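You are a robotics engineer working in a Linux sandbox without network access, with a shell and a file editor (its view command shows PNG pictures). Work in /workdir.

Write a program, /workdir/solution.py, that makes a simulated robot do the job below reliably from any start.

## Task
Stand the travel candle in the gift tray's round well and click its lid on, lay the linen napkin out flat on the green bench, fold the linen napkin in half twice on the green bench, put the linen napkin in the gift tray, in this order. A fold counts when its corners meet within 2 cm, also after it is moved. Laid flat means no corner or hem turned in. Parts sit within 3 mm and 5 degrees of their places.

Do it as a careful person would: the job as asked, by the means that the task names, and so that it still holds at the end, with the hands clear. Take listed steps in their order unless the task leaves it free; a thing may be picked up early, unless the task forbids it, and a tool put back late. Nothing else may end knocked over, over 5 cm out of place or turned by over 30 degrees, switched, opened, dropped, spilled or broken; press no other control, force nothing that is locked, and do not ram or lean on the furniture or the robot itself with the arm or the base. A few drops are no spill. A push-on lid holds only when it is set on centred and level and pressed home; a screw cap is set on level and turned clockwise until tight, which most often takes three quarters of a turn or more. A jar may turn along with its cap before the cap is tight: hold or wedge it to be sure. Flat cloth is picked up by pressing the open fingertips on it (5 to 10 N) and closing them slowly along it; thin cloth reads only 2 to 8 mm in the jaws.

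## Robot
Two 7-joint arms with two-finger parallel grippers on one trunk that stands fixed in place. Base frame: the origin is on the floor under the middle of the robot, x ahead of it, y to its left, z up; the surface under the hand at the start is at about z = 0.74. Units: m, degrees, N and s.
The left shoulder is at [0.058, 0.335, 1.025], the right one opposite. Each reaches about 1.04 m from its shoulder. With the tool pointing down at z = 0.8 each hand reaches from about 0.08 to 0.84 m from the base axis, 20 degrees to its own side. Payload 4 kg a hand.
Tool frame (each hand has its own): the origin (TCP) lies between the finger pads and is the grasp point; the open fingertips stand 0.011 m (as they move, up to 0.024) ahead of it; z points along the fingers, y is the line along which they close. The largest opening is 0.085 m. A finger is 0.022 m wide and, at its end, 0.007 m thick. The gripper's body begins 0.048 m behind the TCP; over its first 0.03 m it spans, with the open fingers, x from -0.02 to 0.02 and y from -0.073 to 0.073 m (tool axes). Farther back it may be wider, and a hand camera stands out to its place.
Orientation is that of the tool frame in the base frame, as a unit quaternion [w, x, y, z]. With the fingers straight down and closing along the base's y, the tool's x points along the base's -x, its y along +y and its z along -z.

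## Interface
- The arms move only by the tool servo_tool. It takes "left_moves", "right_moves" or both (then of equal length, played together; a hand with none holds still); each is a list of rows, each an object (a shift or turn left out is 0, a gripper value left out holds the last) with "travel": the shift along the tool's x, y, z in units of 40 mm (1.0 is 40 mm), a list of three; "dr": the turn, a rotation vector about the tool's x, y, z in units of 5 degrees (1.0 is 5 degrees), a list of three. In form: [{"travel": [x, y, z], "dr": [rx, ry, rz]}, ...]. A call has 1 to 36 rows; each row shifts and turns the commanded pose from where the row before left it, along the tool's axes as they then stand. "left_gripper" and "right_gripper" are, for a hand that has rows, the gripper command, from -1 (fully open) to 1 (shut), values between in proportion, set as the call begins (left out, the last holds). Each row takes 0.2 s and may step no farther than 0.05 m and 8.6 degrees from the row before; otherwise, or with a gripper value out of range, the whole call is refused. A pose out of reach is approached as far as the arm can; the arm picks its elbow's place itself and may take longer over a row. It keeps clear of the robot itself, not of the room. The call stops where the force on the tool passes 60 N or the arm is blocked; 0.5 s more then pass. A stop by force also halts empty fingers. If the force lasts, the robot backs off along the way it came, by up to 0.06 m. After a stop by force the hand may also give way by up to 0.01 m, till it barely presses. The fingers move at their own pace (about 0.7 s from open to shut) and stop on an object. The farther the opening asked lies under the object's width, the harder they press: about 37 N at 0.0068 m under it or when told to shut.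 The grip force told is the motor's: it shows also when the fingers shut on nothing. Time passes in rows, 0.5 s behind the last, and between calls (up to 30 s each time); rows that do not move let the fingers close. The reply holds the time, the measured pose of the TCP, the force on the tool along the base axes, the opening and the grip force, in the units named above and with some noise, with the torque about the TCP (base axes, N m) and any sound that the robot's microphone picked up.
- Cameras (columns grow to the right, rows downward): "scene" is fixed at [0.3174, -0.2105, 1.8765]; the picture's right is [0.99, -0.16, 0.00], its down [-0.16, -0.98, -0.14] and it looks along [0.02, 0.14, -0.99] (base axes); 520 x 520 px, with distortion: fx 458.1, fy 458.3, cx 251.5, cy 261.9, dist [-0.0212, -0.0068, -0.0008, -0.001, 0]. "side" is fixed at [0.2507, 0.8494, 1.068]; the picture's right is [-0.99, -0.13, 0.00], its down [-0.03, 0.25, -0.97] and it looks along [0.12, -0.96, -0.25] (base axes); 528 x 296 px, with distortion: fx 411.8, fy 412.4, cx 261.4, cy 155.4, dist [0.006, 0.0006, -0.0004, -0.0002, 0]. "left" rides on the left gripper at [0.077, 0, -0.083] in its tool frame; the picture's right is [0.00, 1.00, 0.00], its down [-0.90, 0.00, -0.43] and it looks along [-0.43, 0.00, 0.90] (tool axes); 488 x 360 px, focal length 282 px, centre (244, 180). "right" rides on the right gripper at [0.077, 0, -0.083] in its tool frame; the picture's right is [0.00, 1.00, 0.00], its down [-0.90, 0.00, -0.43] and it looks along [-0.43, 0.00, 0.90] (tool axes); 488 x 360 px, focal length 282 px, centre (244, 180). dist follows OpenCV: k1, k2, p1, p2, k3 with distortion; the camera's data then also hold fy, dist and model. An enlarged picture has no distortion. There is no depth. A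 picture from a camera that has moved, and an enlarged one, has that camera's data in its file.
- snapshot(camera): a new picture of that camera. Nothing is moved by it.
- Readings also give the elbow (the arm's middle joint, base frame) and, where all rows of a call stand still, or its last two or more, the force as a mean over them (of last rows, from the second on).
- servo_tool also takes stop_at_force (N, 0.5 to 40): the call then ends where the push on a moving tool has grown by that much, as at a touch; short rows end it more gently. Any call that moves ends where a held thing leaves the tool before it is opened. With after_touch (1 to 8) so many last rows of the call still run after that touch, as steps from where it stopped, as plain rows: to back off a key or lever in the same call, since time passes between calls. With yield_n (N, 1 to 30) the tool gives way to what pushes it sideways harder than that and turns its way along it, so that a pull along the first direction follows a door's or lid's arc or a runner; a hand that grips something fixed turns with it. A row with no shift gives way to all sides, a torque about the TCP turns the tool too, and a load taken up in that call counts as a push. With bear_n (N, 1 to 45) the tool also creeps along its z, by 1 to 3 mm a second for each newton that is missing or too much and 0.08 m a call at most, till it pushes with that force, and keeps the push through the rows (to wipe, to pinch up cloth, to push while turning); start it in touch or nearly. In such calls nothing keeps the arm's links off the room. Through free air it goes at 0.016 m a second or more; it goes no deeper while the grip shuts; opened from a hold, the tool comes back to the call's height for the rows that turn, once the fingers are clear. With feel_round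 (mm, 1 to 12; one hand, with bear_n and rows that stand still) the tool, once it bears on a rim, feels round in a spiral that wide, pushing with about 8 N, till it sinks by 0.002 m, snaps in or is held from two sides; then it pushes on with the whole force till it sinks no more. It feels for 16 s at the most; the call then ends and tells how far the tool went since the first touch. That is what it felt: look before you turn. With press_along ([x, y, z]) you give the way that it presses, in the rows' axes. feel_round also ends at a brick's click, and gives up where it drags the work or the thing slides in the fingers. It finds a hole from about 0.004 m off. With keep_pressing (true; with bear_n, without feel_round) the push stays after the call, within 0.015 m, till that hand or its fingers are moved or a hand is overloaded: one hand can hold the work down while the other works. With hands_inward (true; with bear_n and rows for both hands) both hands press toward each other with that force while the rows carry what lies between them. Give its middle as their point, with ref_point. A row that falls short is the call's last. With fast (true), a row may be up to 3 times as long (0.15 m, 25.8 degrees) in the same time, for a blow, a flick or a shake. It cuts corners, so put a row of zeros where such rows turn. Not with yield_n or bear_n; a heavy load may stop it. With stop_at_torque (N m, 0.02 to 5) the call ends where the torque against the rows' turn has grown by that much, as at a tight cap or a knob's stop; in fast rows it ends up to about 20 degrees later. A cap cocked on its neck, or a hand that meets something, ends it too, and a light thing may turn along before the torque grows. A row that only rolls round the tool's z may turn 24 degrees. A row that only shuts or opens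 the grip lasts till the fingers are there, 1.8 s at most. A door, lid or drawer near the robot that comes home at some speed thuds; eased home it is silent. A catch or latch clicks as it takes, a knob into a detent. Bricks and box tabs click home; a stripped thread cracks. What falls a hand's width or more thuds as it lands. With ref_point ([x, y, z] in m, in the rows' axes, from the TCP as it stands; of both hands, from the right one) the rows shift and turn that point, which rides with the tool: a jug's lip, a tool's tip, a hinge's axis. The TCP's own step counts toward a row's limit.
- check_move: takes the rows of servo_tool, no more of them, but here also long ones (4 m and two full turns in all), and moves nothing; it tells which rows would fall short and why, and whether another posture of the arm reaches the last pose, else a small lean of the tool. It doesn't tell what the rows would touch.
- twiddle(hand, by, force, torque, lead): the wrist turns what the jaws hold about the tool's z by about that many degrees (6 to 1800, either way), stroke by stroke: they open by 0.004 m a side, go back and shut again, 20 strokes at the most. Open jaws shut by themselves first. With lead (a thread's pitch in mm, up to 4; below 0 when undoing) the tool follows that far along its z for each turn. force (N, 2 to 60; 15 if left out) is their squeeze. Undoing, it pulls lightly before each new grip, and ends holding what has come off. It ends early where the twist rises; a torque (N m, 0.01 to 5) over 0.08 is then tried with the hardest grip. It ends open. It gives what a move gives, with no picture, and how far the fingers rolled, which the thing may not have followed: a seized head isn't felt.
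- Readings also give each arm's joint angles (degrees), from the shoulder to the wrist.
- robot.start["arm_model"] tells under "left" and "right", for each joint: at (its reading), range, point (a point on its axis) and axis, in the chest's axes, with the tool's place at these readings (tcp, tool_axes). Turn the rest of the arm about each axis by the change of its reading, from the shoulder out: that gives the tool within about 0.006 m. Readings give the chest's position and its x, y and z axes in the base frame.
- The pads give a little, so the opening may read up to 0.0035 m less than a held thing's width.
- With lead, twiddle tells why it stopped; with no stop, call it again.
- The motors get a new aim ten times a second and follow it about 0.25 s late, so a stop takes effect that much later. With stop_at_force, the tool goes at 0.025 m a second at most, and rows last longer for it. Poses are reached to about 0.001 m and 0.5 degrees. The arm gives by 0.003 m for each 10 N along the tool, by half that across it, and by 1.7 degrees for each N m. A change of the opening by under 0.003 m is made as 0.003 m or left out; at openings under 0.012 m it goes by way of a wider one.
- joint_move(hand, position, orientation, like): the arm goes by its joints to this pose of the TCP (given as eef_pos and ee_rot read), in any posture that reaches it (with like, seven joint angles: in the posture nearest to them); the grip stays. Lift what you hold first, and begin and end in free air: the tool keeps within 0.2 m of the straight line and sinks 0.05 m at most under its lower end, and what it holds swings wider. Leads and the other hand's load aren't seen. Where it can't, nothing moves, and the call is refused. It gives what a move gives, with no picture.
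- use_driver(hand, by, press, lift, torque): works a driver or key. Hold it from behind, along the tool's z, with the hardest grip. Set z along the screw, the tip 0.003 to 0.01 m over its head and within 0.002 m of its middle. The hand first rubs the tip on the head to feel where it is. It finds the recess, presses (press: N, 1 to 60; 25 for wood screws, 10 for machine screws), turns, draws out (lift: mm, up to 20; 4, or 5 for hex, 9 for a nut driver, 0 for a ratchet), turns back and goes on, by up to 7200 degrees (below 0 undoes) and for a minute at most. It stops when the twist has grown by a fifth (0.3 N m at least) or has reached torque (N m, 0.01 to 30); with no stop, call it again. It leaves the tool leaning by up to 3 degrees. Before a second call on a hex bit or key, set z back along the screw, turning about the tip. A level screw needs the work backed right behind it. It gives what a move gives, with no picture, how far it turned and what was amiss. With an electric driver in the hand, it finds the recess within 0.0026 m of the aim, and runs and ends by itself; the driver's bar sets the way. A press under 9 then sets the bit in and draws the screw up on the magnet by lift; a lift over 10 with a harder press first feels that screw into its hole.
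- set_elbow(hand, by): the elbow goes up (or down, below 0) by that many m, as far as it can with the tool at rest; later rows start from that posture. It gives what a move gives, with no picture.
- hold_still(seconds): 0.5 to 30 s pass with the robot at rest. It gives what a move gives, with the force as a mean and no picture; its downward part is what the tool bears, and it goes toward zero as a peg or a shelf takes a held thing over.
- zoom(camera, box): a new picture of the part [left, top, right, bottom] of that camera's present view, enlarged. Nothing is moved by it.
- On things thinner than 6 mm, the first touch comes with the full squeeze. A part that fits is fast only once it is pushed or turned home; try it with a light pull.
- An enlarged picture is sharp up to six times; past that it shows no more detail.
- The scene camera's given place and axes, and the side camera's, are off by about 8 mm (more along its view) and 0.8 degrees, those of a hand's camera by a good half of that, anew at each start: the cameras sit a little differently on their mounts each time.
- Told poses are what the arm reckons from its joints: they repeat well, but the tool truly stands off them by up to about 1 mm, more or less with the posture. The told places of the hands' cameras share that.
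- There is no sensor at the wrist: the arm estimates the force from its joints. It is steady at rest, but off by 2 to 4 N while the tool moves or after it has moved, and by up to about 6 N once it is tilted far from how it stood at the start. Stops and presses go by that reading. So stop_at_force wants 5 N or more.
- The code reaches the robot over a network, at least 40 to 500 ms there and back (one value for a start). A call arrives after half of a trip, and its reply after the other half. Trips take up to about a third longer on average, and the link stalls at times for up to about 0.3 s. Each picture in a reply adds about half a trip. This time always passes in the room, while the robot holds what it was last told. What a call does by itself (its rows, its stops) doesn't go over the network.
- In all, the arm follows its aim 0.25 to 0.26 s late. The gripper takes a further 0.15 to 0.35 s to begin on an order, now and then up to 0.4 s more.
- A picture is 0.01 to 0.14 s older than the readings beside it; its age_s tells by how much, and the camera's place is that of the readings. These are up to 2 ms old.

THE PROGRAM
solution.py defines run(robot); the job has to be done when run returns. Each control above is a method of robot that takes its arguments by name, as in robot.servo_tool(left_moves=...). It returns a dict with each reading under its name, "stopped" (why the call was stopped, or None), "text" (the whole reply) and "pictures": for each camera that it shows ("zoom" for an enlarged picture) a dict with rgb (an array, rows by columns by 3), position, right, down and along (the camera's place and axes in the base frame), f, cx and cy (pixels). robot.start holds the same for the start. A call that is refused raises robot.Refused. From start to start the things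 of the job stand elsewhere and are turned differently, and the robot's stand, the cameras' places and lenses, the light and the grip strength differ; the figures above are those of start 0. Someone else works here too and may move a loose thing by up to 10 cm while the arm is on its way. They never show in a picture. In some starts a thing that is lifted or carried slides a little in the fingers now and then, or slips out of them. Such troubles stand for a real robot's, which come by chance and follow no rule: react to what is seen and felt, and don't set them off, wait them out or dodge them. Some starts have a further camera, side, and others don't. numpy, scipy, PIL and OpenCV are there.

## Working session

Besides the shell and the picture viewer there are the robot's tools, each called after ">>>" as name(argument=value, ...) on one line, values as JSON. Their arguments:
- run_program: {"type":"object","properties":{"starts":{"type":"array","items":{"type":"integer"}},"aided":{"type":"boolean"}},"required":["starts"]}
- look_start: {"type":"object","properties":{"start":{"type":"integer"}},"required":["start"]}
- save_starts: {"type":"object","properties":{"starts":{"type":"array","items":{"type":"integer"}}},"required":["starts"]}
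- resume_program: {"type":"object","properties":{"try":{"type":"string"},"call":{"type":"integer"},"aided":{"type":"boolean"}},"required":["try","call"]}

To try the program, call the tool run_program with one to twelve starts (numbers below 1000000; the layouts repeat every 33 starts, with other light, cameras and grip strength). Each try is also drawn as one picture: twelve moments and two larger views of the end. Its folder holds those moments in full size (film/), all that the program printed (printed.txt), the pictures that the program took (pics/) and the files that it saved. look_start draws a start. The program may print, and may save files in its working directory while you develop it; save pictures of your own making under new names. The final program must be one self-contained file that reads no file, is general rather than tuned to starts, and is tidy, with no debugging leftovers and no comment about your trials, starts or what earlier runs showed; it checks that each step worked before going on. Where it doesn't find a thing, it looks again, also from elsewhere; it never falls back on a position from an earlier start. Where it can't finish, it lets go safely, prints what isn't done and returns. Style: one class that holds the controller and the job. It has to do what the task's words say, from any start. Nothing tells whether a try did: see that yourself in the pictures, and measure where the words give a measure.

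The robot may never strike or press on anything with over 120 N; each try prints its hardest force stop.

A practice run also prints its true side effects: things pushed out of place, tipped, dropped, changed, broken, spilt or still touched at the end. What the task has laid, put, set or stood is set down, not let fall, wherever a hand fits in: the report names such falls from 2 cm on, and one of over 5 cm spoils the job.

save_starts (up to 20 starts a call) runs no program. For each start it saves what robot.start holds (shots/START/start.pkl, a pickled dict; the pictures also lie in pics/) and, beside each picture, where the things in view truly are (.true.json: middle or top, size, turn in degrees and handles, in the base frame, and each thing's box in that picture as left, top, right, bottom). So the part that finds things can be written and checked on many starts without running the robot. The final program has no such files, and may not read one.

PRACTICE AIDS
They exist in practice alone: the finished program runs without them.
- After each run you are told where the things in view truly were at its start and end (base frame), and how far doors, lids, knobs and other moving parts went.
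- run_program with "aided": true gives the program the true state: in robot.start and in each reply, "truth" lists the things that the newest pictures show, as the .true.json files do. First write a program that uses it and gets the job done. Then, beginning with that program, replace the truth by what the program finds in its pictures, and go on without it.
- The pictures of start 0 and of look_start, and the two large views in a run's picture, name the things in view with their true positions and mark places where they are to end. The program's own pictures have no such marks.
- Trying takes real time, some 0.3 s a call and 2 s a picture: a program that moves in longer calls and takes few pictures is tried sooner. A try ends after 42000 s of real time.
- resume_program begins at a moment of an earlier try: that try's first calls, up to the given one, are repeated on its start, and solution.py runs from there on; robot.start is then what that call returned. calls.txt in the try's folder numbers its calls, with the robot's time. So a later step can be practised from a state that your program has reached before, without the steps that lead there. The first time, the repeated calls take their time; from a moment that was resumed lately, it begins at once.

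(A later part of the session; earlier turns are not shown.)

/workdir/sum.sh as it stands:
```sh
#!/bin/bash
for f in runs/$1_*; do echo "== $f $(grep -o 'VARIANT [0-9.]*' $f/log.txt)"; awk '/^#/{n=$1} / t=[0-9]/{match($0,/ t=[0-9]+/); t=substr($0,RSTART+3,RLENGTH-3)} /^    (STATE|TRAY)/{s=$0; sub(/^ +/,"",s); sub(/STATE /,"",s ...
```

>>> run_program(starts=[826,853,832,841,827,837,825,838,828,851,830,846], aided=true)

```text
start 826: the program ran to its end; ended at 1078 s after 492 calls; force stops 0; side effects: none; picture: runs/026_start826/film.png
truly, at the start (base frame, m): travel candle middle [0.522, 0.379, 0.76], turned 34.0 degrees; travel candle lid middle [0.527, 0.219, 0.746], turned 74.0 degrees; linen napkin middle [0.778, 0.262, 0.762], its own corners [[0.669, 0.28, 0.746], [0.752, 0.202, 0.741], [0.735, 0.194, 0.748], [0.864, 0.357, 0.741]], 24% lying open; green bench top [0.794, 0.0, 0.74], turned -90.0 degrees; gift tray top [0.682, -0.335, 0.745], turned -90.0 degrees; gift tray middle [0.649, -0.335, 0.752], turned -90.0 degrees
truly, at the end (base frame, m): travel candle middle [0.539, -0.334, 0.768], turned 29.0 degrees; travel candle lid middle [0.539, -0.334, 0.784], turned 76.0 degrees; linen napkin middle [0.647, 0.008, 0.744], its own corners [[0.494, 0.17, 0.741], [0.782, 0.17, 0.741], [0.811, -0.147, 0.741], [0.485, -0.161, 0.741]], 89% lying open; green bench top [0.794, 0.0, 0.74], turned -90.0 degrees; gift tray top [0.682, -0.335, 0.745], turned -90.0 degrees; gift tray middle [0.649, -0.335, 0.752], turned -90.0 degrees
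Stopped: the napkin does not come to lie flat. Not done: lay the napkin flat, fold it twice and put it in the tray.

start 853: the program ran to its end; ended at 1153 s after 508 calls; force stops 0; side effects: none; picture: runs/026_start853/film.png
truly, at the start (base frame, m): travel candle middle [0.645, 0.188, 0.76], turned -52.0 degrees; travel candle lid middle [0.541, 0.301, 0.746], turned 0.0 degrees; linen napkin middle [0.802, 0.305, 0.761], its own corners [[0.704, 0.338, 0.744], [0.718, 0.244, 0.741], [0.767, 0.236, 0.775], [0.918, 0.376, 0.741]], 23% lying open; green bench top [0.794, 0.0, 0.74], turned -90.0 degrees; gift tray top [0.682, -0.335, 0.745], turned -90.0 degrees; gift tray middle [0.649, -0.335, 0.752], turned -90.0 degrees
truly, at the end (base frame, m): travel candle middle [0.539, -0.335, 0.768], turned -54.0 degrees; travel candle lid middle [0.539, -0.335, 0.784], turned 9.0 degrees; linen napkin middle [0.646, -0.01, 0.742], its own corners [[0.777, -0.179, 0.741], [0.777, 0.155, 0.741], [0.486, 0.162, 0.744], [0.496, -0.16, 0.748]], 95% lying open; green bench top [0.794, 0.0, 0.74], turned -90.0 degrees; gift tray top [0.682, -0.335, 0.745], turned -90.0 degrees; gift tray middle [0.649, -0.335, 0.752], turned -90.0 degrees
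Stopped: the napkin does not come to lie flat. Not done: lay the napkin flat, fold it twice and put it in the tray.

start 832: the program ran to its end; ended at 1079 s after 481 calls; force stops 0; side effects: none; picture: runs/026_start832/film.png
truly, at the start (base frame, m): travel candle middle [0.534, 0.303, 0.76], turned -44.0 degrees; travel candle lid middle [0.562, 0.196, 0.746], turned 165.0 degrees; linen napkin middle [0.726, 0.331, 0.759], its own corners [[0.629, 0.375, 0.741], [0.655, 0.278, 0.741], [0.677, 0.245, 0.743], [0.867, 0.348, 0.741]], 25% lying open; green bench top [0.744, 0.05, 0.74], turned -90.0 degrees; gift tray top [0.632, -0.285, 0.745], turned -90.0 degrees; gift tray middle [0.599, -0.285, 0.752], turned -90.0 degrees
truly, at the end (base frame, m): travel candle middle [0.488, -0.284, 0.768], turned -47.0 degrees; travel candle lid middle [0.488, -0.284, 0.784], turned 165.0 degrees; linen napkin middle [0.587, 0.064, 0.743], its own corners [[0.434, -0.116, 0.741], [0.754, -0.069, 0.754], [0.682, 0.227, 0.741], [0.424, 0.193, 0.742]], 91% lying open; green bench top [0.744, 0.05, 0.74], turned -90.0 degrees; gift tray top [0.632, -0.285, 0.745], turned -90.0 degrees; gift tray middle [0.599, -0.285, 0.752], turned -90.0 degrees
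Stopped: the napkin does not come to lie flat. Not done: lay the napkin flat, fold it twice and put it in the tray.

start 841: the program ran to its end; ended at 1083 s after 450 calls; force stops 0; side effects: none; picture: runs/026_start841/film.png
truly, at the start (base frame, m): travel candle middle [0.622, 0.247, 0.76], turned 171.0 degrees; travel candle lid middle [0.495, -0.01, 0.746], turned 18.0 degrees; linen napkin middle [0.701, 0.162, 0.763], its own corners [[0.622, 0.193, 0.748], [0.639, 0.092, 0.741], [0.672, 0.086, 0.741], [0.794, 0.272, 0.741]], 22% lying open; green bench top [0.744, -0.15, 0.74], turned -90.0 degrees; gift tray top [0.632, -0.485, 0.745], turned -90.0 degrees
truly, at the end (base frame, m): travel candle middle [0.488, -0.485, 0.768], turned 112.0 degrees; travel candle lid middle [0.488, -0.485, 0.784], turned -34.0 degrees; linen napkin middle [0.671, 0.02, 0.742], its own corners [[0.821, -0.149, 0.741], [0.498, -0.129, 0.741], [0.517, 0.138, 0.746], [0.825, 0.116, 0.749]], 86% lying open; green bench top [0.744, -0.15, 0.74], turned -90.0 degrees; gift tray top [0.632, -0.485, 0.745], turned -90.0 degrees
Stopped: the napkin does not come to lie flat. Not done: lay the napkin flat, fold it twice and put it in the tray.

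start 827: the program ran to its end; ended at 1070 s after 505 calls; force stops 0; side effects: none; picture: runs/026_start827/film.png
truly, at the start (base frame, m): travel candle middle [0.353, 0.21, 0.76], turned 171.0 degrees; travel candle lid middle [0.355, 0.299, 0.746], turned 153.0 degrees; linen napkin middle [0.499, 0.081, 0.761], its own corners [[0.392, 0.116, 0.741], [0.439, 0.006, 0.741], [0.476, -0.009, 0.757], [0.62, 0.16, 0.741]], 26% lying open; green bench top [0.544, -0.15, 0.74], turned -90.0 degrees; gift tray top [0.432, -0.485, 0.745], turned -90.0 degrees; gift tray middle [0.399, -0.485, 0.752], turned -90.0 degrees; short pink pillar candle middle [0.802, 0.417, 0.775], turned -75.0 degrees
truly, at the end (base frame, m): travel candle middle [0.288, -0.485, 0.768], turned 126.0 degrees; travel candle lid middle [0.288, -0.485, 0.785], turned 153.0 degrees; linen napkin middle [0.426, -0.484, 0.75], its own corners [[0.343, -0.435, 0.75], [0.359, -0.399, 0.746], [0.342, -0.402, 0.746], [0.334, -0.422, 0.751]], 26% lying open; green bench top [0.544, -0.15, 0.74], turned -90.0 degrees; gift tray top [0.432, -0.485, 0.745], turned -90.0 degrees; gift tray middle [0.399, -0.485, 0.752], turned -90.0 degrees
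The candle stands closed in the well, and the napkin lies folded in the tray.

start 837: the program ran to its end; ended at 1053 s after 490 calls; force stops 0; side effects: none; picture: runs/026_start837/film.png
truly, at the start (base frame, m): travel candle middle [0.268, 0.21, 0.76], turned 13.0 degrees; travel candle lid middle [0.429, 0.365, 0.746], turned 50.0 degrees; linen napkin middle [0.504, 0.224, 0.762], its own corners [[0.413, 0.261, 0.746], [0.47, 0.149, 0.741], [0.48, 0.164, 0.761], [0.592, 0.338, 0.741]], 21% lying open; green bench top [0.544, -0.05, 0.74], turned -90.0 degrees; gift tray top [0.432, -0.385, 0.745], turned -90.0 degrees; gift tray middle [0.399, -0.385, 0.752], turned -90.0 degrees; short pink pillar candle middle [0.802, 0.517, 0.775], turned -75.0 degrees
truly, at the end (base frame, m): travel candle middle [0.289, -0.384, 0.768], turned -38.0 degrees; travel candle lid middle [0.289, -0.384, 0.785], turned 54.0 degrees; linen napkin middle [0.452, -0.02, 0.745], its own corners [[0.353, 0.162, 0.742], [0.56, 0.033, 0.741], [0.374, -0.169, 0.741], [0.353, -0.165, 0.741]], 55% lying open; green bench top [0.544, -0.05, 0.74], turned -90.0 degrees; gift tray top [0.432, -0.385, 0.745], turned -90.0 degrees; gift tray middle [0.399, -0.385, 0.752], turned -90.0 degrees
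Stopped: the napkin does not come to lie flat. Not done: lay the napkin flat, fold it twice and put it in the tray.

start 825: the program ran to its end; ended at 1256 s after 590 calls; force stops 0; side effects: none; picture: runs/026_start825/film.png
truly, at the start (base frame, m): travel candle middle [0.363, 0.326, 0.76], turned 180.0 degrees; travel candle lid middle [0.359, 0.156, 0.746], turned 144.0 degrees; linen napkin middle [0.574, 0.155, 0.767], its own corners [[0.489, 0.206, 0.744], [0.516, 0.095, 0.741], [0.524, 0.097, 0.741], [0.669, 0.236, 0.741]], 20% lying open; green bench top [0.594, -0.1, 0.74], turned -90.0 degrees; gift tray top [0.482, -0.435, 0.745], turned -90.0 degrees; gift tray middle [0.449, -0.435, 0.752], turned -90.0 degrees
truly, at the end (base frame, m): travel candle middle [0.339, -0.434, 0.768], turned -180.0 degrees; travel candle lid middle [0.339, -0.434, 0.784], turned 45.0 degrees; linen napkin middle [0.481, -0.425, 0.748], its own corners [[0.399, -0.345, 0.747], [0.404, -0.358, 0.749], [0.403, -0.349, 0.746], [0.403, -0.349, 0.746]], 26% lying open; green bench top [0.594, -0.1, 0.74], turned -90.0 degrees; gift tray top [0.482, -0.435, 0.745], turned -90.0 degrees; gift tray middle [0.449, -0.435, 0.752], turned -90.0 degrees
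The candle stands closed in the well, and the napkin lies folded in the tray.

start 838: the program ran to its end; ended at 674 s after 301 calls; force stops 0; side effects: none; picture: runs/026_start838/film.png
truly, at the start (base frame, m): travel candle middle [0.332, -0.015, 0.76], turned -84.0 degrees; travel candle lid middle [0.39, 0.227, 0.746], turned -68.0 degrees; linen napkin middle [0.552, 0.179, 0.763], its own corners [[0.451, 0.208, 0.75], [0.503, 0.11, 0.741], [0.517, 0.117, 0.741], [0.659, 0.268, 0.741]], 21% lying open; green bench top [0.594, -0.1, 0.74], turned -90.0 degrees; gift tray top [0.482, -0.435, 0.745], turned -90.0 degrees; gift tray middle [0.449, -0.435, 0.752], turned -90.0 degrees
truly, at the end (base frame, m): travel candle middle [0.339, -0.435, 0.768], turned -133.0 degrees; travel candle lid middle [0.339, -0.435, 0.784], turned -117.0 degrees; linen napkin middle [0.477, -0.426, 0.748], its own corners [[0.405, -0.348, 0.747], [0.404, -0.347, 0.746], [0.396, -0.347, 0.749], [0.397, -0.345, 0.748]], 26% lying open; green bench top [0.594, -0.1, 0.74], turned -90.0 degrees; gift tray top [0.482, -0.435, 0.745], turned -90.0 degrees; gift tray middle [0.449, -0.435, 0.752], turned -90.0 degrees
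The candle stands closed in the well, and the napkin lies folded in the tray.

start 828: the program ran to its end; ended at 1018 s after 471 calls; force stops 0; side effects: none; picture: runs/026_start828/film.png
truly, at the start (base frame, m): travel candle middle [0.489, 0.129, 0.76], turned 151.0 degrees; travel candle lid middle [0.388, 0.188, 0.746], turned -138.0 degrees; linen napkin middle [0.648, 0.233, 0.764], its own corners [[0.562, 0.265, 0.746], [0.607, 0.162, 0.741], [0.609, 0.166, 0.773], [0.731, 0.337, 0.741]], 21% lying open; green bench top [0.644, -0.05, 0.74], turned -90.0 degrees; gift tray top [0.532, -0.385, 0.745], turned -90.0 degrees; gift tray middle [0.499, -0.385, 0.752], turned -90.0 degrees
truly, at the end (base frame, m): travel candle middle [0.389, -0.384, 0.768], turned 101.0 degrees; travel candle lid middle [0.389, -0.384, 0.784], turned 171.0 degrees; linen napkin middle [0.609, 0.003, 0.746], its own corners [[0.529, -0.019, 0.741], [0.483, 0.049, 0.741], [0.534, -0.077, 0.742], [0.769, -0.001, 0.741]], 54% lying open; green bench top [0.644, -0.05, 0.74], turned -90.0 degrees; gift tray top [0.532, -0.385, 0.745], turned -90.0 degrees; gift tray middle [0.499, -0.385, 0.752], turned -90.0 degrees
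Stopped: the napkin does not come to lie neatly folded in the tray. Not done: lay the napkin flat, fold it twice and put it in the tray.

start 851: the program ran to its end; ended at 1128 s after 493 calls; force stops 0; side effects: none; picture: runs/026_start851/film.png
truly, at the start (base frame, m): travel candle middle [0.435, 0.435, 0.76], turned 94.0 degrees; travel candle lid middle [0.494, 0.29, 0.746], turned 117.0 degrees; linen napkin middle [0.56, 0.493, 0.761], its own corners [[0.478, 0.55, 0.746], [0.485, 0.443, 0.741], [0.562, 0.403, 0.818], [0.675, 0.57, 0.741]], 23% lying open; green bench top [0.644, 0.15, 0.74], turned -90.0 degrees; gift tray top [0.532, -0.185, 0.745], turned -90.0 degrees; gift tray middle [0.499, -0.185, 0.752], turned -90.0 degrees
truly, at the end (base frame, m): travel candle middle [0.388, -0.185, 0.768], turned 100.0 degrees; travel candle lid middle [0.388, -0.185, 0.784], turned 118.0 degrees; linen napkin middle [0.509, 0.149, 0.742], its own corners [[0.645, 0.036, 0.741], [0.344, -0.016, 0.741], [0.344, 0.32, 0.741], [0.67, 0.294, 0.741]], 94% lying open; green bench top [0.644, 0.15, 0.74], turned -90.0 degrees; gift tray top [0.532, -0.185, 0.745], turned -90.0 degrees; gift tray middle [0.499, -0.185, 0.752], turned -90.0 degrees
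Stopped: the napkin does not come to lie flat. Not done: lay the napkin flat, fold it twice and put it in the tray.

start 830: the program ran to its end; ended at 1271 s after 535 calls; force stops 0; side effects: none; picture: runs/026_start830/film.png
truly, at the start (base frame, m): travel candle middle [0.568, 0.113, 0.76], turned 24.0 degrees; travel candle lid middle [0.422, 0.201, 0.746], turned -15.0 degrees; linen napkin middle [0.697, 0.3, 0.762], its own corners [[0.602, 0.314, 0.753], [0.671, 0.239, 0.741], [0.683, 0.21, 0.792], [0.755, 0.43, 0.746]], 23% lying open; green bench top [0.694, 0.0, 0.74], turned -90.0 degrees; gift tray top [0.582, -0.335, 0.745], turned -90.0 degrees; gift tray middle [0.549, -0.335, 0.752], turned -90.0 degrees
truly, at the end (base frame, m): travel candle middle [0.439, -0.334, 0.768], turned 24.0 degrees; travel candle lid middle [0.439, -0.334, 0.784], turned -64.0 degrees; linen napkin middle [0.581, -0.324, 0.748], its own corners [[0.498, -0.247, 0.748], [0.498, -0.246, 0.747], [0.504, -0.243, 0.746], [0.51, -0.243, 0.746]], 26% lying open; green bench top [0.694, 0.0, 0.74], turned -90.0 degrees; gift tray top [0.582, -0.335, 0.745], turned -90.0 degrees; gift tray middle [0.549, -0.335, 0.752], turned -90.0 degrees
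The candle stands closed in the well, and the napkin lies folded in the tray.

start 846: the program ran to its end; ended at 1055 s after 446 calls; force stops 0; side effects: none; picture: runs/026_start846/film.png
truly, at the start (base frame, m): travel candle middle [0.484, 0.259, 0.76], turned 43.0 degrees; travel candle lid middle [0.41, 0.0, 0.746], turned -78.0 degrees; linen napkin middle [0.599, 0.244, 0.763], its own corners [[0.503, 0.274, 0.74], [0.581, 0.182, 0.741], [0.602, 0.137, 0.742], [0.688, 0.362, 0.741]], 28% lying open; green bench top [0.694, -0.1, 0.74], turned -90.0 degrees; gift tray top [0.582, -0.435, 0.745], turned -90.0 degrees; gift tray middle [0.549, -0.435, 0.752], turned -90.0 degrees
truly, at the end (base frame, m): travel candle middle [0.439, -0.435, 0.768], turned 48.0 degrees; travel candle lid middle [0.439, -0.435, 0.784], turned -126.0 degrees; linen napkin middle [0.552, -0.001, 0.741], its own corners [[0.721, 0.159, 0.741], [0.72, -0.167, 0.741], [0.384, -0.17, 0.743], [0.419, 0.133, 0.754]], 98% lying open; green bench top [0.694, -0.1, 0.74], turned -90.0 degrees; gift tray top [0.582, -0.435, 0.745], turned -90.0 degrees; gift tray middle [0.549, -0.435, 0.752], turned -90.0 degrees
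Stopped: the napkin does not come to lie flat. Not done: lay the napkin flat, fold it twice and put it in the tray.
```

```bash
cd /workdir; ./sum.sh 026; python an31.py 026 | cut -c1-150 | grep -v -e hanging -e '^$'
```

```text
== runs/026_start825 VARIANT 0.258

  FLAT@610 W2.0/2.0 #312{[175,343] h11 0.5 top12 [7,6]} F2 W2.6/3.3 #364{[177,189] h22 0.27 top23 [28,42,43,14,16,2]} unfold 
  FLAT@1056 W2.0/2.0 #509{[174,339] h6 0.53 top10 [7,2]} F2 W3.3/4.0 #561{[172,173] h11 0.25 top18 [13,8,9,7,6,3]} #587{TRAY [170,175] h47 0.26 top24 [14,6,6,10,10,0] True 0.0 1255.5} end 1255
== runs/026_start826 VARIANT 0.458

  FLAT@505 W2.0/2.0 #251{[173,338] h10 0.5 top14 [5,4]} F2 W2.3/3.2 #303{[170,177] h12 0.26 top33 [15,20,19,6,6,3]} #329{TRAY [170,172] h6 0.26 top25 [5,5,12,1,7,7] True 0.0 702.7} unfold end 1078
== runs/026_start827 VARIANT 0.208

  FLAT@348 W2.0/2.0 #187{[171,339] h7 0.5 top6 [2,5]} F2 W3.1/3.1 #237{[171,174] h14 0.25 top19 [13,16,24,13,14,12]} #265{TRAY [169,173] h11 0.27 top19 [7,9,14,5,8,6] True 0.0 546.8} unfold 
  FLAT@861 W2.0/2.0 #422{[172,339] h9 0.51 top9 [3,4]} F2 W2.4/3.1 #476{[163,177] h16 0.25 top37 [19,43,22,27,34,48]} #502{TRAY [172,176] h14 0.26 top30 [40,33,16,17,34,22] True 0.0 1069.3} end 1069
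== runs/026_start828 VARIANT 0.31

  FLAT@455 W2.0/2.0 #223{[173,339] h9 0.5 top9 [11,4]} F2 W2.4/3.2 #273{[172,181] h21 0.26 top18 [13,16,11,6,23,25]} #299{TRAY [174,198] h24 0.27 top34 [13,48,5,43,18,51] False 0.0076 637.3} unfold 
  FLAT@828 W2.0/2.0 #396{[171,338] h8 0.5 top8 [4,4]} F2 W2.4/2.7 #448{[183,203] h37 0.28 top28 [90,88,64,25]} unfold end 1018
== runs/026_start830 VARIANT 0.36

  FLAT@358 W2.0/2.0 #168{[173,339] h9 0.52 top11 [4,5]} F2 W3.2/2.7 #218{[172,174] h13 0.25 top13 [2,6,9,4,7,3]} #244{TRAY [170,176] h11 0.26 top20 [1,5,5,5,4,2] True 0.0 578.7} unfold 
  FLAT@814 W2.0/2.0 #357{[175,336] h23 0.48 top30 [3,28]} 
  FLAT@933 W2.0/2.0 #407{[174,339] h21 0.48 top30 [3,10]} 
  FLAT@1048 W2.0/2.0 #457{[174,339] h8 0.5 top17 [3,7]} F2 W3.2/4.0 #507{[171,175] h17 0.26 top22 [1,7,13,6,13,7]} #533{TRAY [171,174] h11 0.26 top25 [1,7,13,7,12,6] True 0.0 1269.2} end 1269
== runs/026_start832 VARIANT 0.408

  FLAT@532 W2.0/2.0 #270{[170,336] h7 0.49 top12 [5,7]} F2 W2.4/3.2 #320{[181,183] h23 0.27 top21 [32,34,20,6,17,21]} unfold end 1079
== runs/026_start837 VARIANT 0.21

  FLAT@430 W2.0/2.0 #221{[173,338] h8 0.51 top10 [5,1]} F2 W2.3/2.9 #271{[170,172] h11 0.25 top32 [7,22,9,16,8,17]} #297{TRAY [169,170] h10 0.26 top35 [2,13,5,12,5,11] True 0.0 616.4} unfold 
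  FLAT@961 W2.0/2.0 #465{[174,337] h25 0.49 top30 [5,3]} end 1052
== runs/026_start838 VARIANT 0.258

  FLAT@455 W2.0/2.0 #220{[172,339] h8 0.51 top9 [5,3]} F2 W2.3/3.6 #270{[171,177] h14 0.25 top19 [7,12,8,14,12,5]} #298{TRAY [172,174] h9 0.26 top21 [2,9,9,9,8,2] True 0.0 673.4} end 673
== runs/026_start841 VARIANT 0.406

  FLAT@572 W2.0/2.0 #274{[175,340] h11 0.51 top9 [4,8]} F2 #306{[171,186] h31 0.26 top41 [16,54,35,63,51,40]} end 1082
== runs/026_start846 VARIANT 0.358

  FLAT@424 W2.0/2.0 #205{[171,338] h5 0.5 top8 [7,8]} F2 W2.9/3.6 #257{[171,180] h18 0.26 top16 [1,9,16,8,15,7]} #285{TRAY [176,178] h12 0.27 top20 [2,9,14,8,13,5] True 0.0 648.8} unfold end 1055
== runs/026_start851 VARIANT 0.306

  FLAT@462 W1.9/1.9 #232{[174,339] h8 0.49 top7 [2,2]} F2 W2.8/3.1 #282{[169,173] h10 0.26 top18 [15,11,10,6,6,4]} #308{TRAY [167,170] h5 0.25 top22 [11,10,10,4,2,3] True 0.0 669.6} unfold 
  FLAT@841 W1.9/1.9 #397{[173,338] h23 0.48 top30 [7,5]} end 1128
== runs/026_start853 VARIANT 0.458

  FLAT@481 W2.0/2.0 #236{[175,339] h10 0.5 top7 [8,6]} F2 W2.0/3.3 #286{[177,183] h23 0.26 top25 [7,42,9,36,8,35]} #312{TRAY [179,183] h23 0.27 top23 [10,29,18,20,19,26] True 0.0 688.9} unfold end 1153
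825 312 t 656 STATE [175, 343] h11 a0.056 0.5 top12 [7, 6]
825 323 pinched  gap 337 x    3    2   -3   -2  y  162  168 -162 -168  z  1  0  0  2 
825 326 tent     gap 305 x    2    3   -4   -1  y  147  152 -146 -152  z  1  0  0  2 
    W lifted 2.6 3.3
825 333 lifted   gap 239 x    8   13  -10  -11  y  106  122 -113 -115  z  0  1  0  3 
825 339 pass0C   gap  45 x   -1  -24   13   13  y    5   14  -10  -11  z  0  0  1  0 
825 345 pass1A   gap  43 x    2  -25   12   12  y    3   13   -8   -7  z  0  0  1  0 
825 351 pass2D   gap  43 x   -2  -23   13   13  y    5   13   -9  -11  z  0  0  1  0 
825 357 pass3B   gap  42 x    1  -24   12   12  y    2   13   -9   -7  z  0  0  0  0 
825 364 STATE    gap  43 x    1  -24   12   12  y    2   14   -9   -7  z  0  0  1  0 [177, 189] h22 a0.030 0.27 top23
825 509 t 1092 STATE [174, 339] h6 a0.057 0.53 top10 [7, 2]
825 520 pinched  gap 336 x    3    5   -3   -4  y  162  169 -165 -166  z  0  0  0  2 
825 523 tent     gap 305 x   -2    1    0    0  y  148  154 -150 -151  z  0  0  0  2 
    W lifted 3.3 4.0
825 530 lifted   gap 217 x   -1    0    2   -1  y  105  110 -107 -107  z  0  0  0  1 
825 536 pass0D   gap   9 x   -1   -6    4    3  y    1    0    0   -1  z  3  1  1  0 
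825 542 pass1C   gap   8 x    1   -6    3    3  y    0   -1    1    0  z  3  2  1  0 
825 548 pass2B   gap   9 x    0   -5    3    2  y    1   -3    2    0  z  3  1  1  0 
825 554 pass3A   gap  13 x    6   -6    1   -2  y    1   -4    1    3  z  3  0  0  0 
825 561 STATE    gap  13 x    6   -7    2   -1  y    1   -4    1    3  z  4  0  0  0 [172, 173] h11 a0.028 0.25 top18
825 577 scooped  gap  14 x    6   -6    1   -1  y    1   -4    0    2  z  4  0  0  0 
825 580 drawn    gap  14 x    2   -3    1    1  y   -8    5    1    2  z  8  6  5  5 
825 587 TRAY     gap  14 x    2   -3    1    1  y   -8    5    1    1  z  8  6  5  5 [170, 175] h47 a0.026 0.26 top24
826 251 t 543 STATE [173, 338] h10 a0.056 0.5 top14 [5, 4]
826 262 pinched  gap 329 x   -1    1    2   -1  y  161  166 -163 -163  z  0  0  0  0 
826 265 tent     gap 307 x   -3   -0    3    1  y  151  155 -153 -153  z  0  0  0  0 
    W lifted 2.3 3.2
826 272 lifted   gap 231 x   -0    5   -0   -4  y  104  118 -113 -110  z  0  0  0  0 
826 278 pass0D   gap  22 x    8  -12    3    3  y   -7    3    1    2  z  2  0  1  0 
826 284 pass1C   gap  22 x   10  -10   -0    1  y  -10   -2    2    8  z  1  2  1  0 
826 290 pass2B   gap  20 x    6  -13    2    5  y   -4    2    2    0  z  2  0  0  0 
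826 296 pass3A   gap  20 x    5  -14    1    6  y   -3    2    2   -1  z  2  0  0  0 
826 303 STATE    gap  20 x    5  -13    2    7  y   -3    2    2   -1  z  2  0  0  0 [170, 177] h12 a0.028 0.26 top33
826 319 scooped  gap  19 x    4  -13    2    6  y   -2    2    2   -1  z  2  0  0  0 
826 322 drawn    gap  12 x   -1    1    0   -1  y   -7    6    1    1  z  7  7  6  5 
826 329 TRAY     gap  12 x   -0    1    1   -0  y   -7    6    1    1  z  7  7  6  5 [170, 172] h6 a0.028 0.26 top25
827 187 t 378 STATE [171, 339] h7 a0.056 0.5 top6 [2, 5]
827 196 pinched  gap 335 x   -0    1   -0   -0  y  168  163 -167 -165  z  0  0  1  1 
827 199 tent     gap 297 x    1    1   -1   -1  y  149  144 -148 -146  z  0  0  0  1 
    W lifted 3.1 3.1
827 206 lifted   gap 201 x   -9   -5    8    7  y  100   97 -100  -97  z  0  0  0  0 
827 212 pass0B   gap  45 x  -19  -15   13   20  y  -11   -9   10   11  z  0  0  0  0 
827 218 pass1D   gap  85 x  -34   38    5   -8  y  -15   30   -2  -14  z  0  7 10  0 
827 224 pass2A   gap  65 x  -26  -12    0   38  y   -2   20   -3  -14  z  0  0  0  0 
827 230 pass3C   gap  24 x   -6   -5    6    6  y   -2   10  -11    2  z  0  0  4  0 
827 237 STATE    gap  24 x   -7   -5    5    6  y   -2   11  -10    2  z  0  0  6  0 [171, 174] h14 a0.028 0.25 top19
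827 255 scooped  gap  24 x   -8   -5    5    7  y   -1   11  -10    1  z  0  0  5  0 
827 258 drawn    gap  14 x    1    7   -7   -1  y    2    2   -3   -2  z  7  6  8  5 
827 265 TRAY     gap  14 x    1    7   -7   -1  y    3    2   -3   -2  z  7  6  8  5 [169, 173] h11 a0.028 0.27 top19
827 422 t 897 STATE [172, 339] h9 a0.056 0.51 top9 [3, 4]
827 433 pinched  gap 330 x    2    3   -1   -4  y  164  165 -165 -165  z  3  0  0  0 
827 436 tent     gap 309 x    1    1    2   -3  y  154  154 -154 -155  z  4  0  0  0 
    W lifted 2.4 3.1
827 445 lifted   gap 224 x   -4    3    3   -2  y  107  112 -112 -108  z  4  0  0  0 
827 451 pass0C   gap  76 x  -11  -17    5   22  y  -17   48  -15  -17  z 12  0  4  0 
827 457 pass1A   gap  66 x  -17  -24   12   28  y  -16   21   14  -18  z  0  0 17  9 
827 463 pass2D   gap  71 x  -14  -25   11   28  y   -0   31  -14  -16  z  5  0  7  0 
827 469 pass3B   gap  51 x  -28   -7   14   22  y   -5   11    8  -13  z  1 -1  4  4 
827 476 STATE    gap  48 x  -28   -5   13   19  y   -4   10    8  -13  z  1  0  4  7 [163, 177] h16 a0.026 0.25 top37
827 492 scooped  gap  44 x  -26   -3   12   17  y   -5    9    7  -13  z  1  0  3  7 
827 495 drawn    gap  40 x   -4   14   -1  -11  y   12   16  -21   -7  z  5  5  9 10 
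827 502 TRAY     gap  40 x   -3   14   -2  -11  y   12   15  -21   -8  z  5  5  9 10 [172, 176] h14 a0.027 0.26 top30
828 223 t 483 STATE [173, 339] h9 a0.056 0.5 top9 [11, 4]
828 232 pinched  gap 334 x    1    1   -2    0  y  164  165 -169 -161  z  3  0  0  8 
828 235 tent     gap 300 x    1    2   -2   -1  y  148  148 -152 -143  z  2  0  0  8 
    W lifted 2.4 3.2
828 242 lifted   gap 195 x   -4   -2    1    4  y   96   96 -100  -92  z  1  0  0  7 
828 248 pass0A   gap  18 x   -2   -5   -4   11  y   -7   -4    5    6  z  4  0  0 -1 
828 254 pass1B   gap  24 x   -3   -5   -4   13  y   -8   -4    3    9  z  4  0  0 -1 
828 260 pass2C   gap  27 x   -2   -4   -6   11  y  -10   -8    5   13  z  5  0  0 -1 
828 266 pass3D   gap  24 x    1   -2   -3    3  y  -10   -9    5   14  z  4  0  1  0 
828 273 STATE    gap  25 x    1   -2   -2    4  y  -10   -8    5   14  z  5  0  1  0 [172, 181] h21 a0.029 0.26 top18
828 289 scooped  gap  33 x   14   -7   -7   -1  y  -15   -7    6   15  z  3  0  1  0 
828 292 drawn    gap  50 x  -17   -4    8   13  y  -29   10   11    9  z 20  5  6  5 
828 299 TRAY     gap  51 x  -18   -5    9   14  y  -28   10   10    9  z 20  5  6  5 [174, 198] h24 a0.029 0.27 top34
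828 396 t 857 STATE [171, 338] h8 a0.056 0.5 top8 [4, 4]
828 407 pinched  gap 334 x   -1    2   -1   -1  y  165  167 -167 -164  z  0  0  0  2 
828 410 tent     gap 318 x   -1    3   -1   -2  y  156  159 -159 -157  z  0  0  0  1 
    W lifted 2.4 2.7
828 417 lifted   gap 259 x    3   10   -4   -8  y  114  131 -128 -116  z  1  0  0  0 
828 423 pass0B   gap  92 x   21  -28  -25   31  y  -43   35   11   -2  z  0  0  1 17 
828 429 pass1D   gap 125 x   20  -21  -23   24  y  -44   70   22  -47  z  0  0  1  0 
828 435 pass2A   gap 175 x   17  -31  -24   37  y  -44   96   12  -64  z  0  9  0  0 
828 441 pass3C   gap 177 x   15  -33  -19   35  y  -47  100    9  -63  z  0  9  1  0 
828 448 STATE    gap 173 x   14  -29  -18   33  y  -46   98    9  -62  z  0  9  1  0 [183, 203] h37 a0.030 0.28 top28
830 168 t 392 STATE [173, 339] h9 a0.055 0.52 top11 [4, 5]
830 177 pinched  gap 333 x   -4    1    3    1  y  164  167 -164 -166  z  1  0  0  1 
830 180 tent     gap 305 x   -3    3    1   -1  y  150  152 -150 -153  z  1  0  0  1 
    W lifted 3.2 2.7
830 187 lifted   gap 206 x   -4    1    3   -1  y   99  104 -102 -101  z  1  0  0  1 
830 193 pass0A   gap  15 x    0   -1    3   -2  y   -5   -5    0   10  z  1  0  0  0 
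830 199 pass1B   gap  20 x    2    1    1   -5  y   -7   -6    1   12  z  1  0  0  0 
830 205 pass2C   gap  14 x    4    1   -2   -4  y   -6   -1    3    5  z  3  1  0  0 
830 211 pass3D   gap  10 x    3    1   -1   -4  y   -4   -2    2    3  z  3  1  0  0 
830 218 STATE    gap   9 x    3    1   -1   -3  y   -3   -1    2    3  z  3  1  0  0 [172, 174] h13 a0.027 0.25 top13
830 234 scooped  gap   8 x    2    1   -1   -3  y   -3   -2    2    3  z  3  1  0  0 
830 237 drawn    gap   5 x   -2   -1    2    2  y    0   -2    0    1  z  7  6  6  5 
830 244 TRAY     gap   5 x   -2   -2    2    2  y    0   -2    1    1  z  7  6  6  5 [170, 176] h11 a0.028 0.26 top20
830 457 t 1080 STATE [174, 339] h8 a0.056 0.5 top17 [3, 7]
830 466 pinched  gap 332 x    2    4   -3   -4  y  165  165 -167 -163  z  1  0  0  6 
830 469 tent     gap 300 x    0    2    0   -3  y  150  150 -151 -149  z  1  0  0  6 
    W lifted 3.2 4.0
830 476 lifted   gap 220 x   -7   -4    7    5  y  108  109 -111 -107  z  0  0  0  7 
830 482 pass0B   gap  14 x    1    0   -1   -1  y   -5   -6    2    8  z  2  1  0  0 
830 488 pass1D   gap  12 x    1    0   -1   -1  y   -3   -5    1    7  z  2  1  0  0 
830 494 pass2A   gap  11 x    1    0   -1    0  y   -4   -5    2    7  z  2  1  0  0 
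830 500 pass3C   gap  14 x    2    0   -1   -1  y   -4   -5    1    9  z  1  0  0  0 
830 507 STATE    gap  13 x    2    1   -1   -1  y   -5   -5    1    8  z  1  0  0  0 [171, 175] h17 a0.028 0.26 top22
830 523 scooped  gap  13 x    2    0   -1   -2  y   -4   -5    1    8  z  1  0  0  0 
830 526 drawn    gap  13 x   -4   -4    2    8  y   -3   -1    1    2  z  7  6  5  5 
830 533 TRAY     gap  13 x   -4   -4    2    8  y   -2   -1    2    2  z  7  6  5  5 [171, 174] h11 a0.028 0.26 top25
832 270 t 577 STATE [170, 336] h7 a0.055 0.49 top12 [5, 7]
832 279 pinched  gap 329 x    1   -1   -1    0  y  163  163 -166 -161  z  9  1  0  1 
832 282 tent     gap 302 x    2   -1   -1   -1  y  149  150 -152 -147  z  8  1  0  1 
    W lifted 2.4 3.2
832 289 lifted   gap 230 x  -14  -10   13   10  y  110  112 -118 -104  z  0  0  0  1 
832 295 pass0D   gap  34 x    6    5  -15    4  y  -13   -9   14    8  z  7  2  3  2 
832 301 pass1C   gap  42 x    7    9  -17    2  y  -15  -15   18   11  z  5  0  2  1 
832 307 pass2B   gap  31 x    5    6  -14    5  y  -11   -9   13    6  z  8  1  2  1 
832 313 pass3A   gap  35 x    6    7  -15    4  y  -12   -9   15    8  z  7  2  2  1 
832 320 STATE    gap  34 x    5    6  -15    4  y  -12   -9   15    8  z  7  2  2  2 [181, 183] h23 a0.029 0.27 top21
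832 336 scooped  gap  33 x    6    6  -15    4  y  -12  -10   14    7  z  7  1  2  1 
832 337 drawn    gap  33 x    6    6  -15    4  y  -12  -10   14    7  z  7  1  2  1 
832 346 STATE    gap  33 x    6    5  -15    4  y  -11  -10   14    8  z  7  1  2  1 [182, 182] h23 a0.029 0.27 top25
837 221 t 459 STATE [173, 338] h8 a0.055 0.51 top10 [5, 1]
837 230 pinched  gap 332 x   -4   -1    2    2  y  162  166 -163 -165  z  5  5  5  7 
837 233 tent     gap 295 x   -3    1    0    1  y  144  148 -145 -147  z  5  5  6  7 
    W lifted 2.3 2.9
837 240 lifted   gap 198 x   -2    0    2    0  y   96  100  -98  -97  z  5  4  0  0 
837 246 pass0A   gap  16 x    1   -1   -7    6  y   -3   -4    8   -2  z  7  6  0  0 
837 252 pass1B   gap  70 x  -11   44  -24   -9  y  -10   -2    9    2  z  0 10  0  0 
837 258 pass2C   gap  23 x    1   -7   -4    9  y   -4    8    3   -6  z 13  9  0  0 
837 264 pass3D   gap  20 x   -0   -5   -4   10  y    0    5    2   -7  z  6  6  0  0 
837 271 STATE    gap  22 x   -1   -6   -4   11  y    0    5    1   -7  z  7  8  0  0 [170, 172] h11 a0.027 0.25 top32
837 287 scooped  gap  21 x   -3   -6   -4   11  y    1    5    2   -7  z  4  4  0  0 
837 290 drawn    gap  13 x    2    3    1   -7  y    1    2    2   -5  z 10  9  5  5 
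837 297 TRAY     gap  13 x    2    3    1   -7  y    2    3    2   -6  z 10  9  5  5 [169, 170] h10 a0.027 0.26 top35
838 220 t 493 STATE [172, 339] h8 a0.056 0.51 top9 [5, 3]
838 229 pinched  gap 329 x    2    3    1   -5  y  165  163 -164 -164  z  2  1  0  0 
838 232 tent     gap 294 x    3    3   -0   -5  y  148  145 -146 -146  z  2  1  0  0 
    W lifted 2.3 3.6
838 239 lifted   gap 203 x   -3    0    4   -2  y  101  101 -102 -100  z  1  0  0  0 
838 245 pass0A   gap  13 x   -1   -3   -2    6  y   -6   -5    5    5  z  2  1  0  0 
838 251 pass1B   gap  15 x   -1   -3   -3    6  y   -8   -5    5    6  z  2  1  0  0 
838 257 pass2C   gap  14 x   -1   -2   -1    5  y   -6   -4    5    6  z  2  1  0  0 
838 263 pass3D   gap  14 x   -1   -4   -2    6  y   -7   -3    6    5  z  2  1  0  0 
838 270 STATE    gap  14 x   -1   -4   -2    6  y   -7   -3    5    5  z  2  1  0  0 [171, 177] h14 a0.028 0.25 top19
838 288 scooped  gap  13 x   -1   -4   -2    6  y   -7   -4    5    5  z  2  1  0  0 
838 291 drawn    gap   9 x   -5   -3    4    3  y   -0    2   -1   -0  z  8  8  6  5 
838 298 TRAY     gap   9 x   -4   -3    5    4  y   -0    2   -1   -0  z  8  7  6  5 [172, 174] h9 a0.028 0.26 top21
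841 274 t 608 STATE [175, 340] h11 a0.056 0.51 top9 [4, 8]
841 285 pinched  gap 332 x    3    3   -1   -5  y  166  163 -166 -162  z  0  0  0  5 
841 288 tent     gap 309 x    3    2    1   -5  y  155  151 -154 -151  z  0  0  0  5 
841 306 STATE    gap  63 x   13  -22  -19   29  y  -12   -9   31  -10  z  0  0  4  0 [171, 186] h31 a0.028 0.26 top41
846 205 t 463 STATE [171, 338] h5 a0.056 0.5 top8 [7, 8]
846 216 pinched  gap 331 x   -2    5   -2   -2  y  163  164 -160 -167  z  7  2  0  0 
846 219 tent     gap 304 x   -4    2    0    1  y  150  149 -146 -154  z  7  1  0  0 
    W lifted 2.9 3.6
846 226 lifted   gap 201 x   -6    1    5    1  y   98  100  -97 -101  z  6  0  0  0 
846 232 pass0C   gap  16 x    4    2   -2   -3  y   -7   -2    6    4  z  7  3  1  0 
846 238 pass1A   gap  17 x    4    1   -2   -4  y   -8   -2    6    4  z  8  3  1  0 
846 244 pass2D   gap  16 x    4    2   -2   -4  y   -8   -2    5    4  z  8  3  1  0 
846 250 pass3B   gap  17 x    4    1   -2   -4  y   -8   -2    5    5  z  8  3  1  0 
846 257 STATE    gap  16 x    3    1   -2   -3  y   -8   -2    5    5  z  7  3  1  0 [171, 180] h18 a0.028 0.26 top16
846 275 scooped  gap  16 x    2    1   -1   -3  y   -8   -3    5    5  z  8  3  1  0 
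846 278 drawn    gap  13 x   -6   -2    5    5  y   -1   -3    1    2  z 12  9  6  5 
846 285 TRAY     gap  14 x   -6   -2    5    5  y   -1   -2    1    3  z 12  9  6  5 [176, 178] h12 a0.028 0.27 top20
851 232 t 495 STATE [174, 339] h8 a0.056 0.49 top7 [2, 2]
851 241 pinched  gap 332 x    2    4   -3   -4  y  166  165 -166 -166  z  1  0  0  2 
851 244 tent     gap 296 x    2    4   -2   -3  y  148  147 -148 -148  z  1  0  0  2 
    W lifted 2.8 3.1
851 251 lifted   gap 206 x    3    6   -2   -6  y  100  102 -104 -100  z  0  0  0  0 
851 257 pass0D   gap  19 x   -1   -4   -6   12  y   -1   -1    4   -2  z  1  0  0  0 
851 263 pass1C   gap  16 x   -1   -4   -6   10  y   -1   -2    4   -2  z  1  0  0  0 
851 269 pass2B   gap  15 x    0   -3   -6    8  y   -0   -2    3   -1  z  1  0  0  0 
851 275 pass3A   gap  15 x   -1   -3   -6    9  y    1   -2    3   -2  z  2  0  0  0 
851 282 STATE    gap  15 x   -1   -3   -6    8  y    1   -2    3   -2  z  2  0  0  0 [169, 173] h10 a0.028 0.26 top18
851 298 scooped  gap  16 x   -2   -3   -6    9  y    0   -2    2   -2  z  1  0  0  0 
851 301 drawn    gap  12 x    2   -2    3   -3  y    2    2    3   -8  z  6  5  5  5 
851 308 TRAY     gap  11 x    2   -2    3   -3  y    2    3    3   -7  z  6  5  5  5 [167, 170] h5 a0.027 0.25 top22
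853 236 t 517 STATE [175, 339] h10 a0.056 0.5 top7 [8, 6]
853 245 pinched  gap 335 x   -4   -1    3    2  y  161  167 -161 -167  z  1  0  0  1 
853 248 tent     gap 319 x   -8   -4    6    6  y  154  160 -154 -160  z  0  0  0  1 
    W lifted 2.0 3.3
853 255 lifted   gap 240 x   -3   -1    4   -1  y  114  122 -117 -118  z  0  0  0  0 
853 261 pass0D   gap  19 x    2   -6   -4    9  y    3    2    3   -9  z  4  2  1  0 
853 267 pass1C   gap  19 x    2   -6   -4    9  y    3    3    2   -9  z  4  2  1  0 
853 273 pass2B   gap  21 x    2   -7   -4   10  y    4    4    0   -8  z  3  2  1  0 
853 279 pass3A   gap  42 x   -3  -12   -8   22  y    8    8    2  -17  z  2  1  1  2 
853 286 STATE    gap  42 x   -3  -12   -8   22  y    8    8    2  -17  z  2  1  0  2 [177, 183] h23 a0.029 0.26 top25
853 302 scooped  gap  42 x    1  -12   -8   20  y   13    7    0  -20  z  2  1  0  2 
853 305 drawn    gap  29 x   12    6   -3  -15  y   -8   11    7  -10  z  8  6  6  5 
853 312 TRAY     gap  29 x   11    6   -3  -15  y   -7   10    6  -10  z  8  6  6  6 [179, 183] h23 a0.028 0.27 top23
```

```bash
cd /workdir; python an32.py 026 | cut -c1-900; grep -h MINUTES runs/026_start826/log.txt | tail -2; cat an32.py
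```

```text
== 026_start825 >20 c0/105>39 c0L/0>41 c0/131>88 c-1/158>95[215:331,340h24] D2>100[227:337,339h19] I>100[238:337,339h19] c1/159>100[262:340,342h14] D0>100[274:338,344h11] I>100[294:339,343h10] FLAT
    >50 >27 U/0>40 c0/141>67 c-1/154>97[431:333,340h18] D2>100[443:338,339h19] I>100[454:338,339h19] c1/160>100[479:341,342h12] D0>99[491:340,341h6] FLAT
    >53 >25 
== 026_start826 >24 c0/142>34 c0/81>37 c0/123>61 c-1/85>66 c1/146>98[221:335,338h14] D0>99[233:339,339h10] FLAT
    >50 >26 U/0>35 c0/115>41 c0/171>45 c-1/129>84 D2>88 D0>91 c1/137>83 c-1/147>89 
== 026_start827 >26 c0/155>67 c-1/159>99[159:331,339h13] D2>100[171:336,337h7] FLAT
    >50 >25 U/0>30 c0L/0>33 c0/141>54 c-1/107>85 c1/156>97[381:333,336h24] D0>100[393:336,337h11] I>100[404:337,338h11] FLAT
    >51 >25 
== 026_start828 >21 c0/86>34 c0/113>31 c0/103>62 c-1/139>70 c1/150>99[184:338,339h21] D0>100[196:338,339h15] I>100[207:338,339h11] FLAT
    >50 >26 U/0>47 c1/147>51 c-1/152>92 D2>100[380:337,338h8] FLAT
    >50 >28 U/0>54 
== 026_start830 >23 c0/96>45 c-1/162>96[140:330,339h12] D2>97[152:336,336h8] FLAT
    >52 >25 U/0>53 c-1/118>75 c1/159>96[309:338,339h40] D0>100[321:339,339h41] D3>98[330:336,341h41] I>100[341:338,340h12] FLAT
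    >48 c-1/157>94[379:332,339h24] D2>99[391:337,338h6] FLAT
    >48 c-1/160>94[429:326,339h22] D2>100[441:336,339h6] FLAT
    >50 >26 
== 026_start832 >25 c0E>26 c0/98>33 c0/92>52 c-1/85>66 c-1/147>97[240:334,336h15] D2>99[252:336,337h10] FLAT
    >49 >27 >27 U/0>41 c0/145>47 c-1E>46 c-1/88>58 c1/116>77 c-1/152>91 
== 026_start837 >21 c0/126>55 c1E>55 c-1/80>61 c1/105>93 D0>97[190:333,339h24] I>98[205:336,339h10] FLAT
    >51 >25 U/0>36 c0/184>33 c0/110>39 c0E>39 c0/83>57 c-1/149>93 D2>96[433:335,335h14] I>96[449:335,335h12] FLAT
    >49 c-1/161>55 
== 026_start838 >21 c0/83>45 c0/83>48 c-1/121>65 c1/136>85 c-1/157>97[190:331,339h10] D2>98[202:336,339h6] FLAT
    >51 >25 
== 026_start841 >22 c0/122>55 c-1/107>73 c1L/0>39 c0/106>67 c-1/131>85 c1/157>97[244:333,338h11] D0>98[256:338,339h9] FLAT
    >51 /66>26 c0/77>35 c0/133>33 c0/85>51 c1/125>82 c-1/140>83 c1/137>86 
== 026_start846 >28 c0/109>53 c-1/148>90 c1/150>97[166:335,338h19] D0>98[178:338,339h21] D1>100[187:336,339h12] FLAT
    >50 >26 U/0>49 c1/180>55 c-1/158>92 c1/163>98[383:339,339h42] D0>98[395:338,338h40] I>98[406:338,338h40] c1/159>98[431:333,339h40] D0>98[443:337,339h39] 
== 026_start851 >23 c0/84>60 c-1/141>79 c1/146>93 D0>98[216:336,338h7] FLAT
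    >49 >26 U/0>65 c-1/153>97[353:338,340h16] D2>99[365:338,341h12] I>99[381:338,341h11] FLAT
    >48 c-1/160>55 c-1/159>55 c1/160>60 c-1/157>94[490:336,340h34] 
== 026_start853 >23 c0/125>44 c0/96>54 c-1/116>65 c1/154>95[206:334,335h17] D0>99[218:337,338h8] FLAT
    >50 >26 U/0>33 c0/140>76 c-1/154>89 D2>98[388:334,337h25] I>98[404:336,337h17] c1/153>96[429:336,338h19] D0>99[441:337,338h20] I>99[457:337,338h16] c1/155>90 c-1/150>95[504:318,339h17] 
    MINUTES 49.8932
    MINUTES 52.4404
import re,glob,ast,sys,numpy as np
for f in sorted(glob.glob(f'runs/{sys.argv[1]}*/log.txt')):
    print('\n==',f[5:17],end=' '); act=''
    for l in open(f):
        m=re.search(r'nap (\[\[.*\]\]) open ([\d.]+) top ([\d.]+)',l)
        if m: c=np.array(ast.literal_eval(m[1]))
        if l.startswith('#'): n=int(l.split()[0][1:])
        w=l.split()
        if l.startswith('    CHOICE'): act+='c'+w[3][1:].split(',')[0]
        if l.startswith('    half'): act+='/%d'%(float(w[1])*1e3)
        if l.startswith('    LOST'): act+='L'
        if l.startswith('    EMPTY'): act+='E'
        if l.startswith('    DRAW'): act+='D'+w[1]
        if l.startswith('    IRON'): act+='I'
        if l.startswith('    FIX'): act+='U'
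        if l.startswith('    FLAT'): print('FLAT\n   ',end=' ')
        if l.startswith('    STATE'):
            o=float(w[5]); print(f"{act}>{o*100:.0f}"+(f"[{n}:{w[1][1:]}{w[2][:-1]}{w[3]}]" if o>.93 else ''),end=' '); act=''
```

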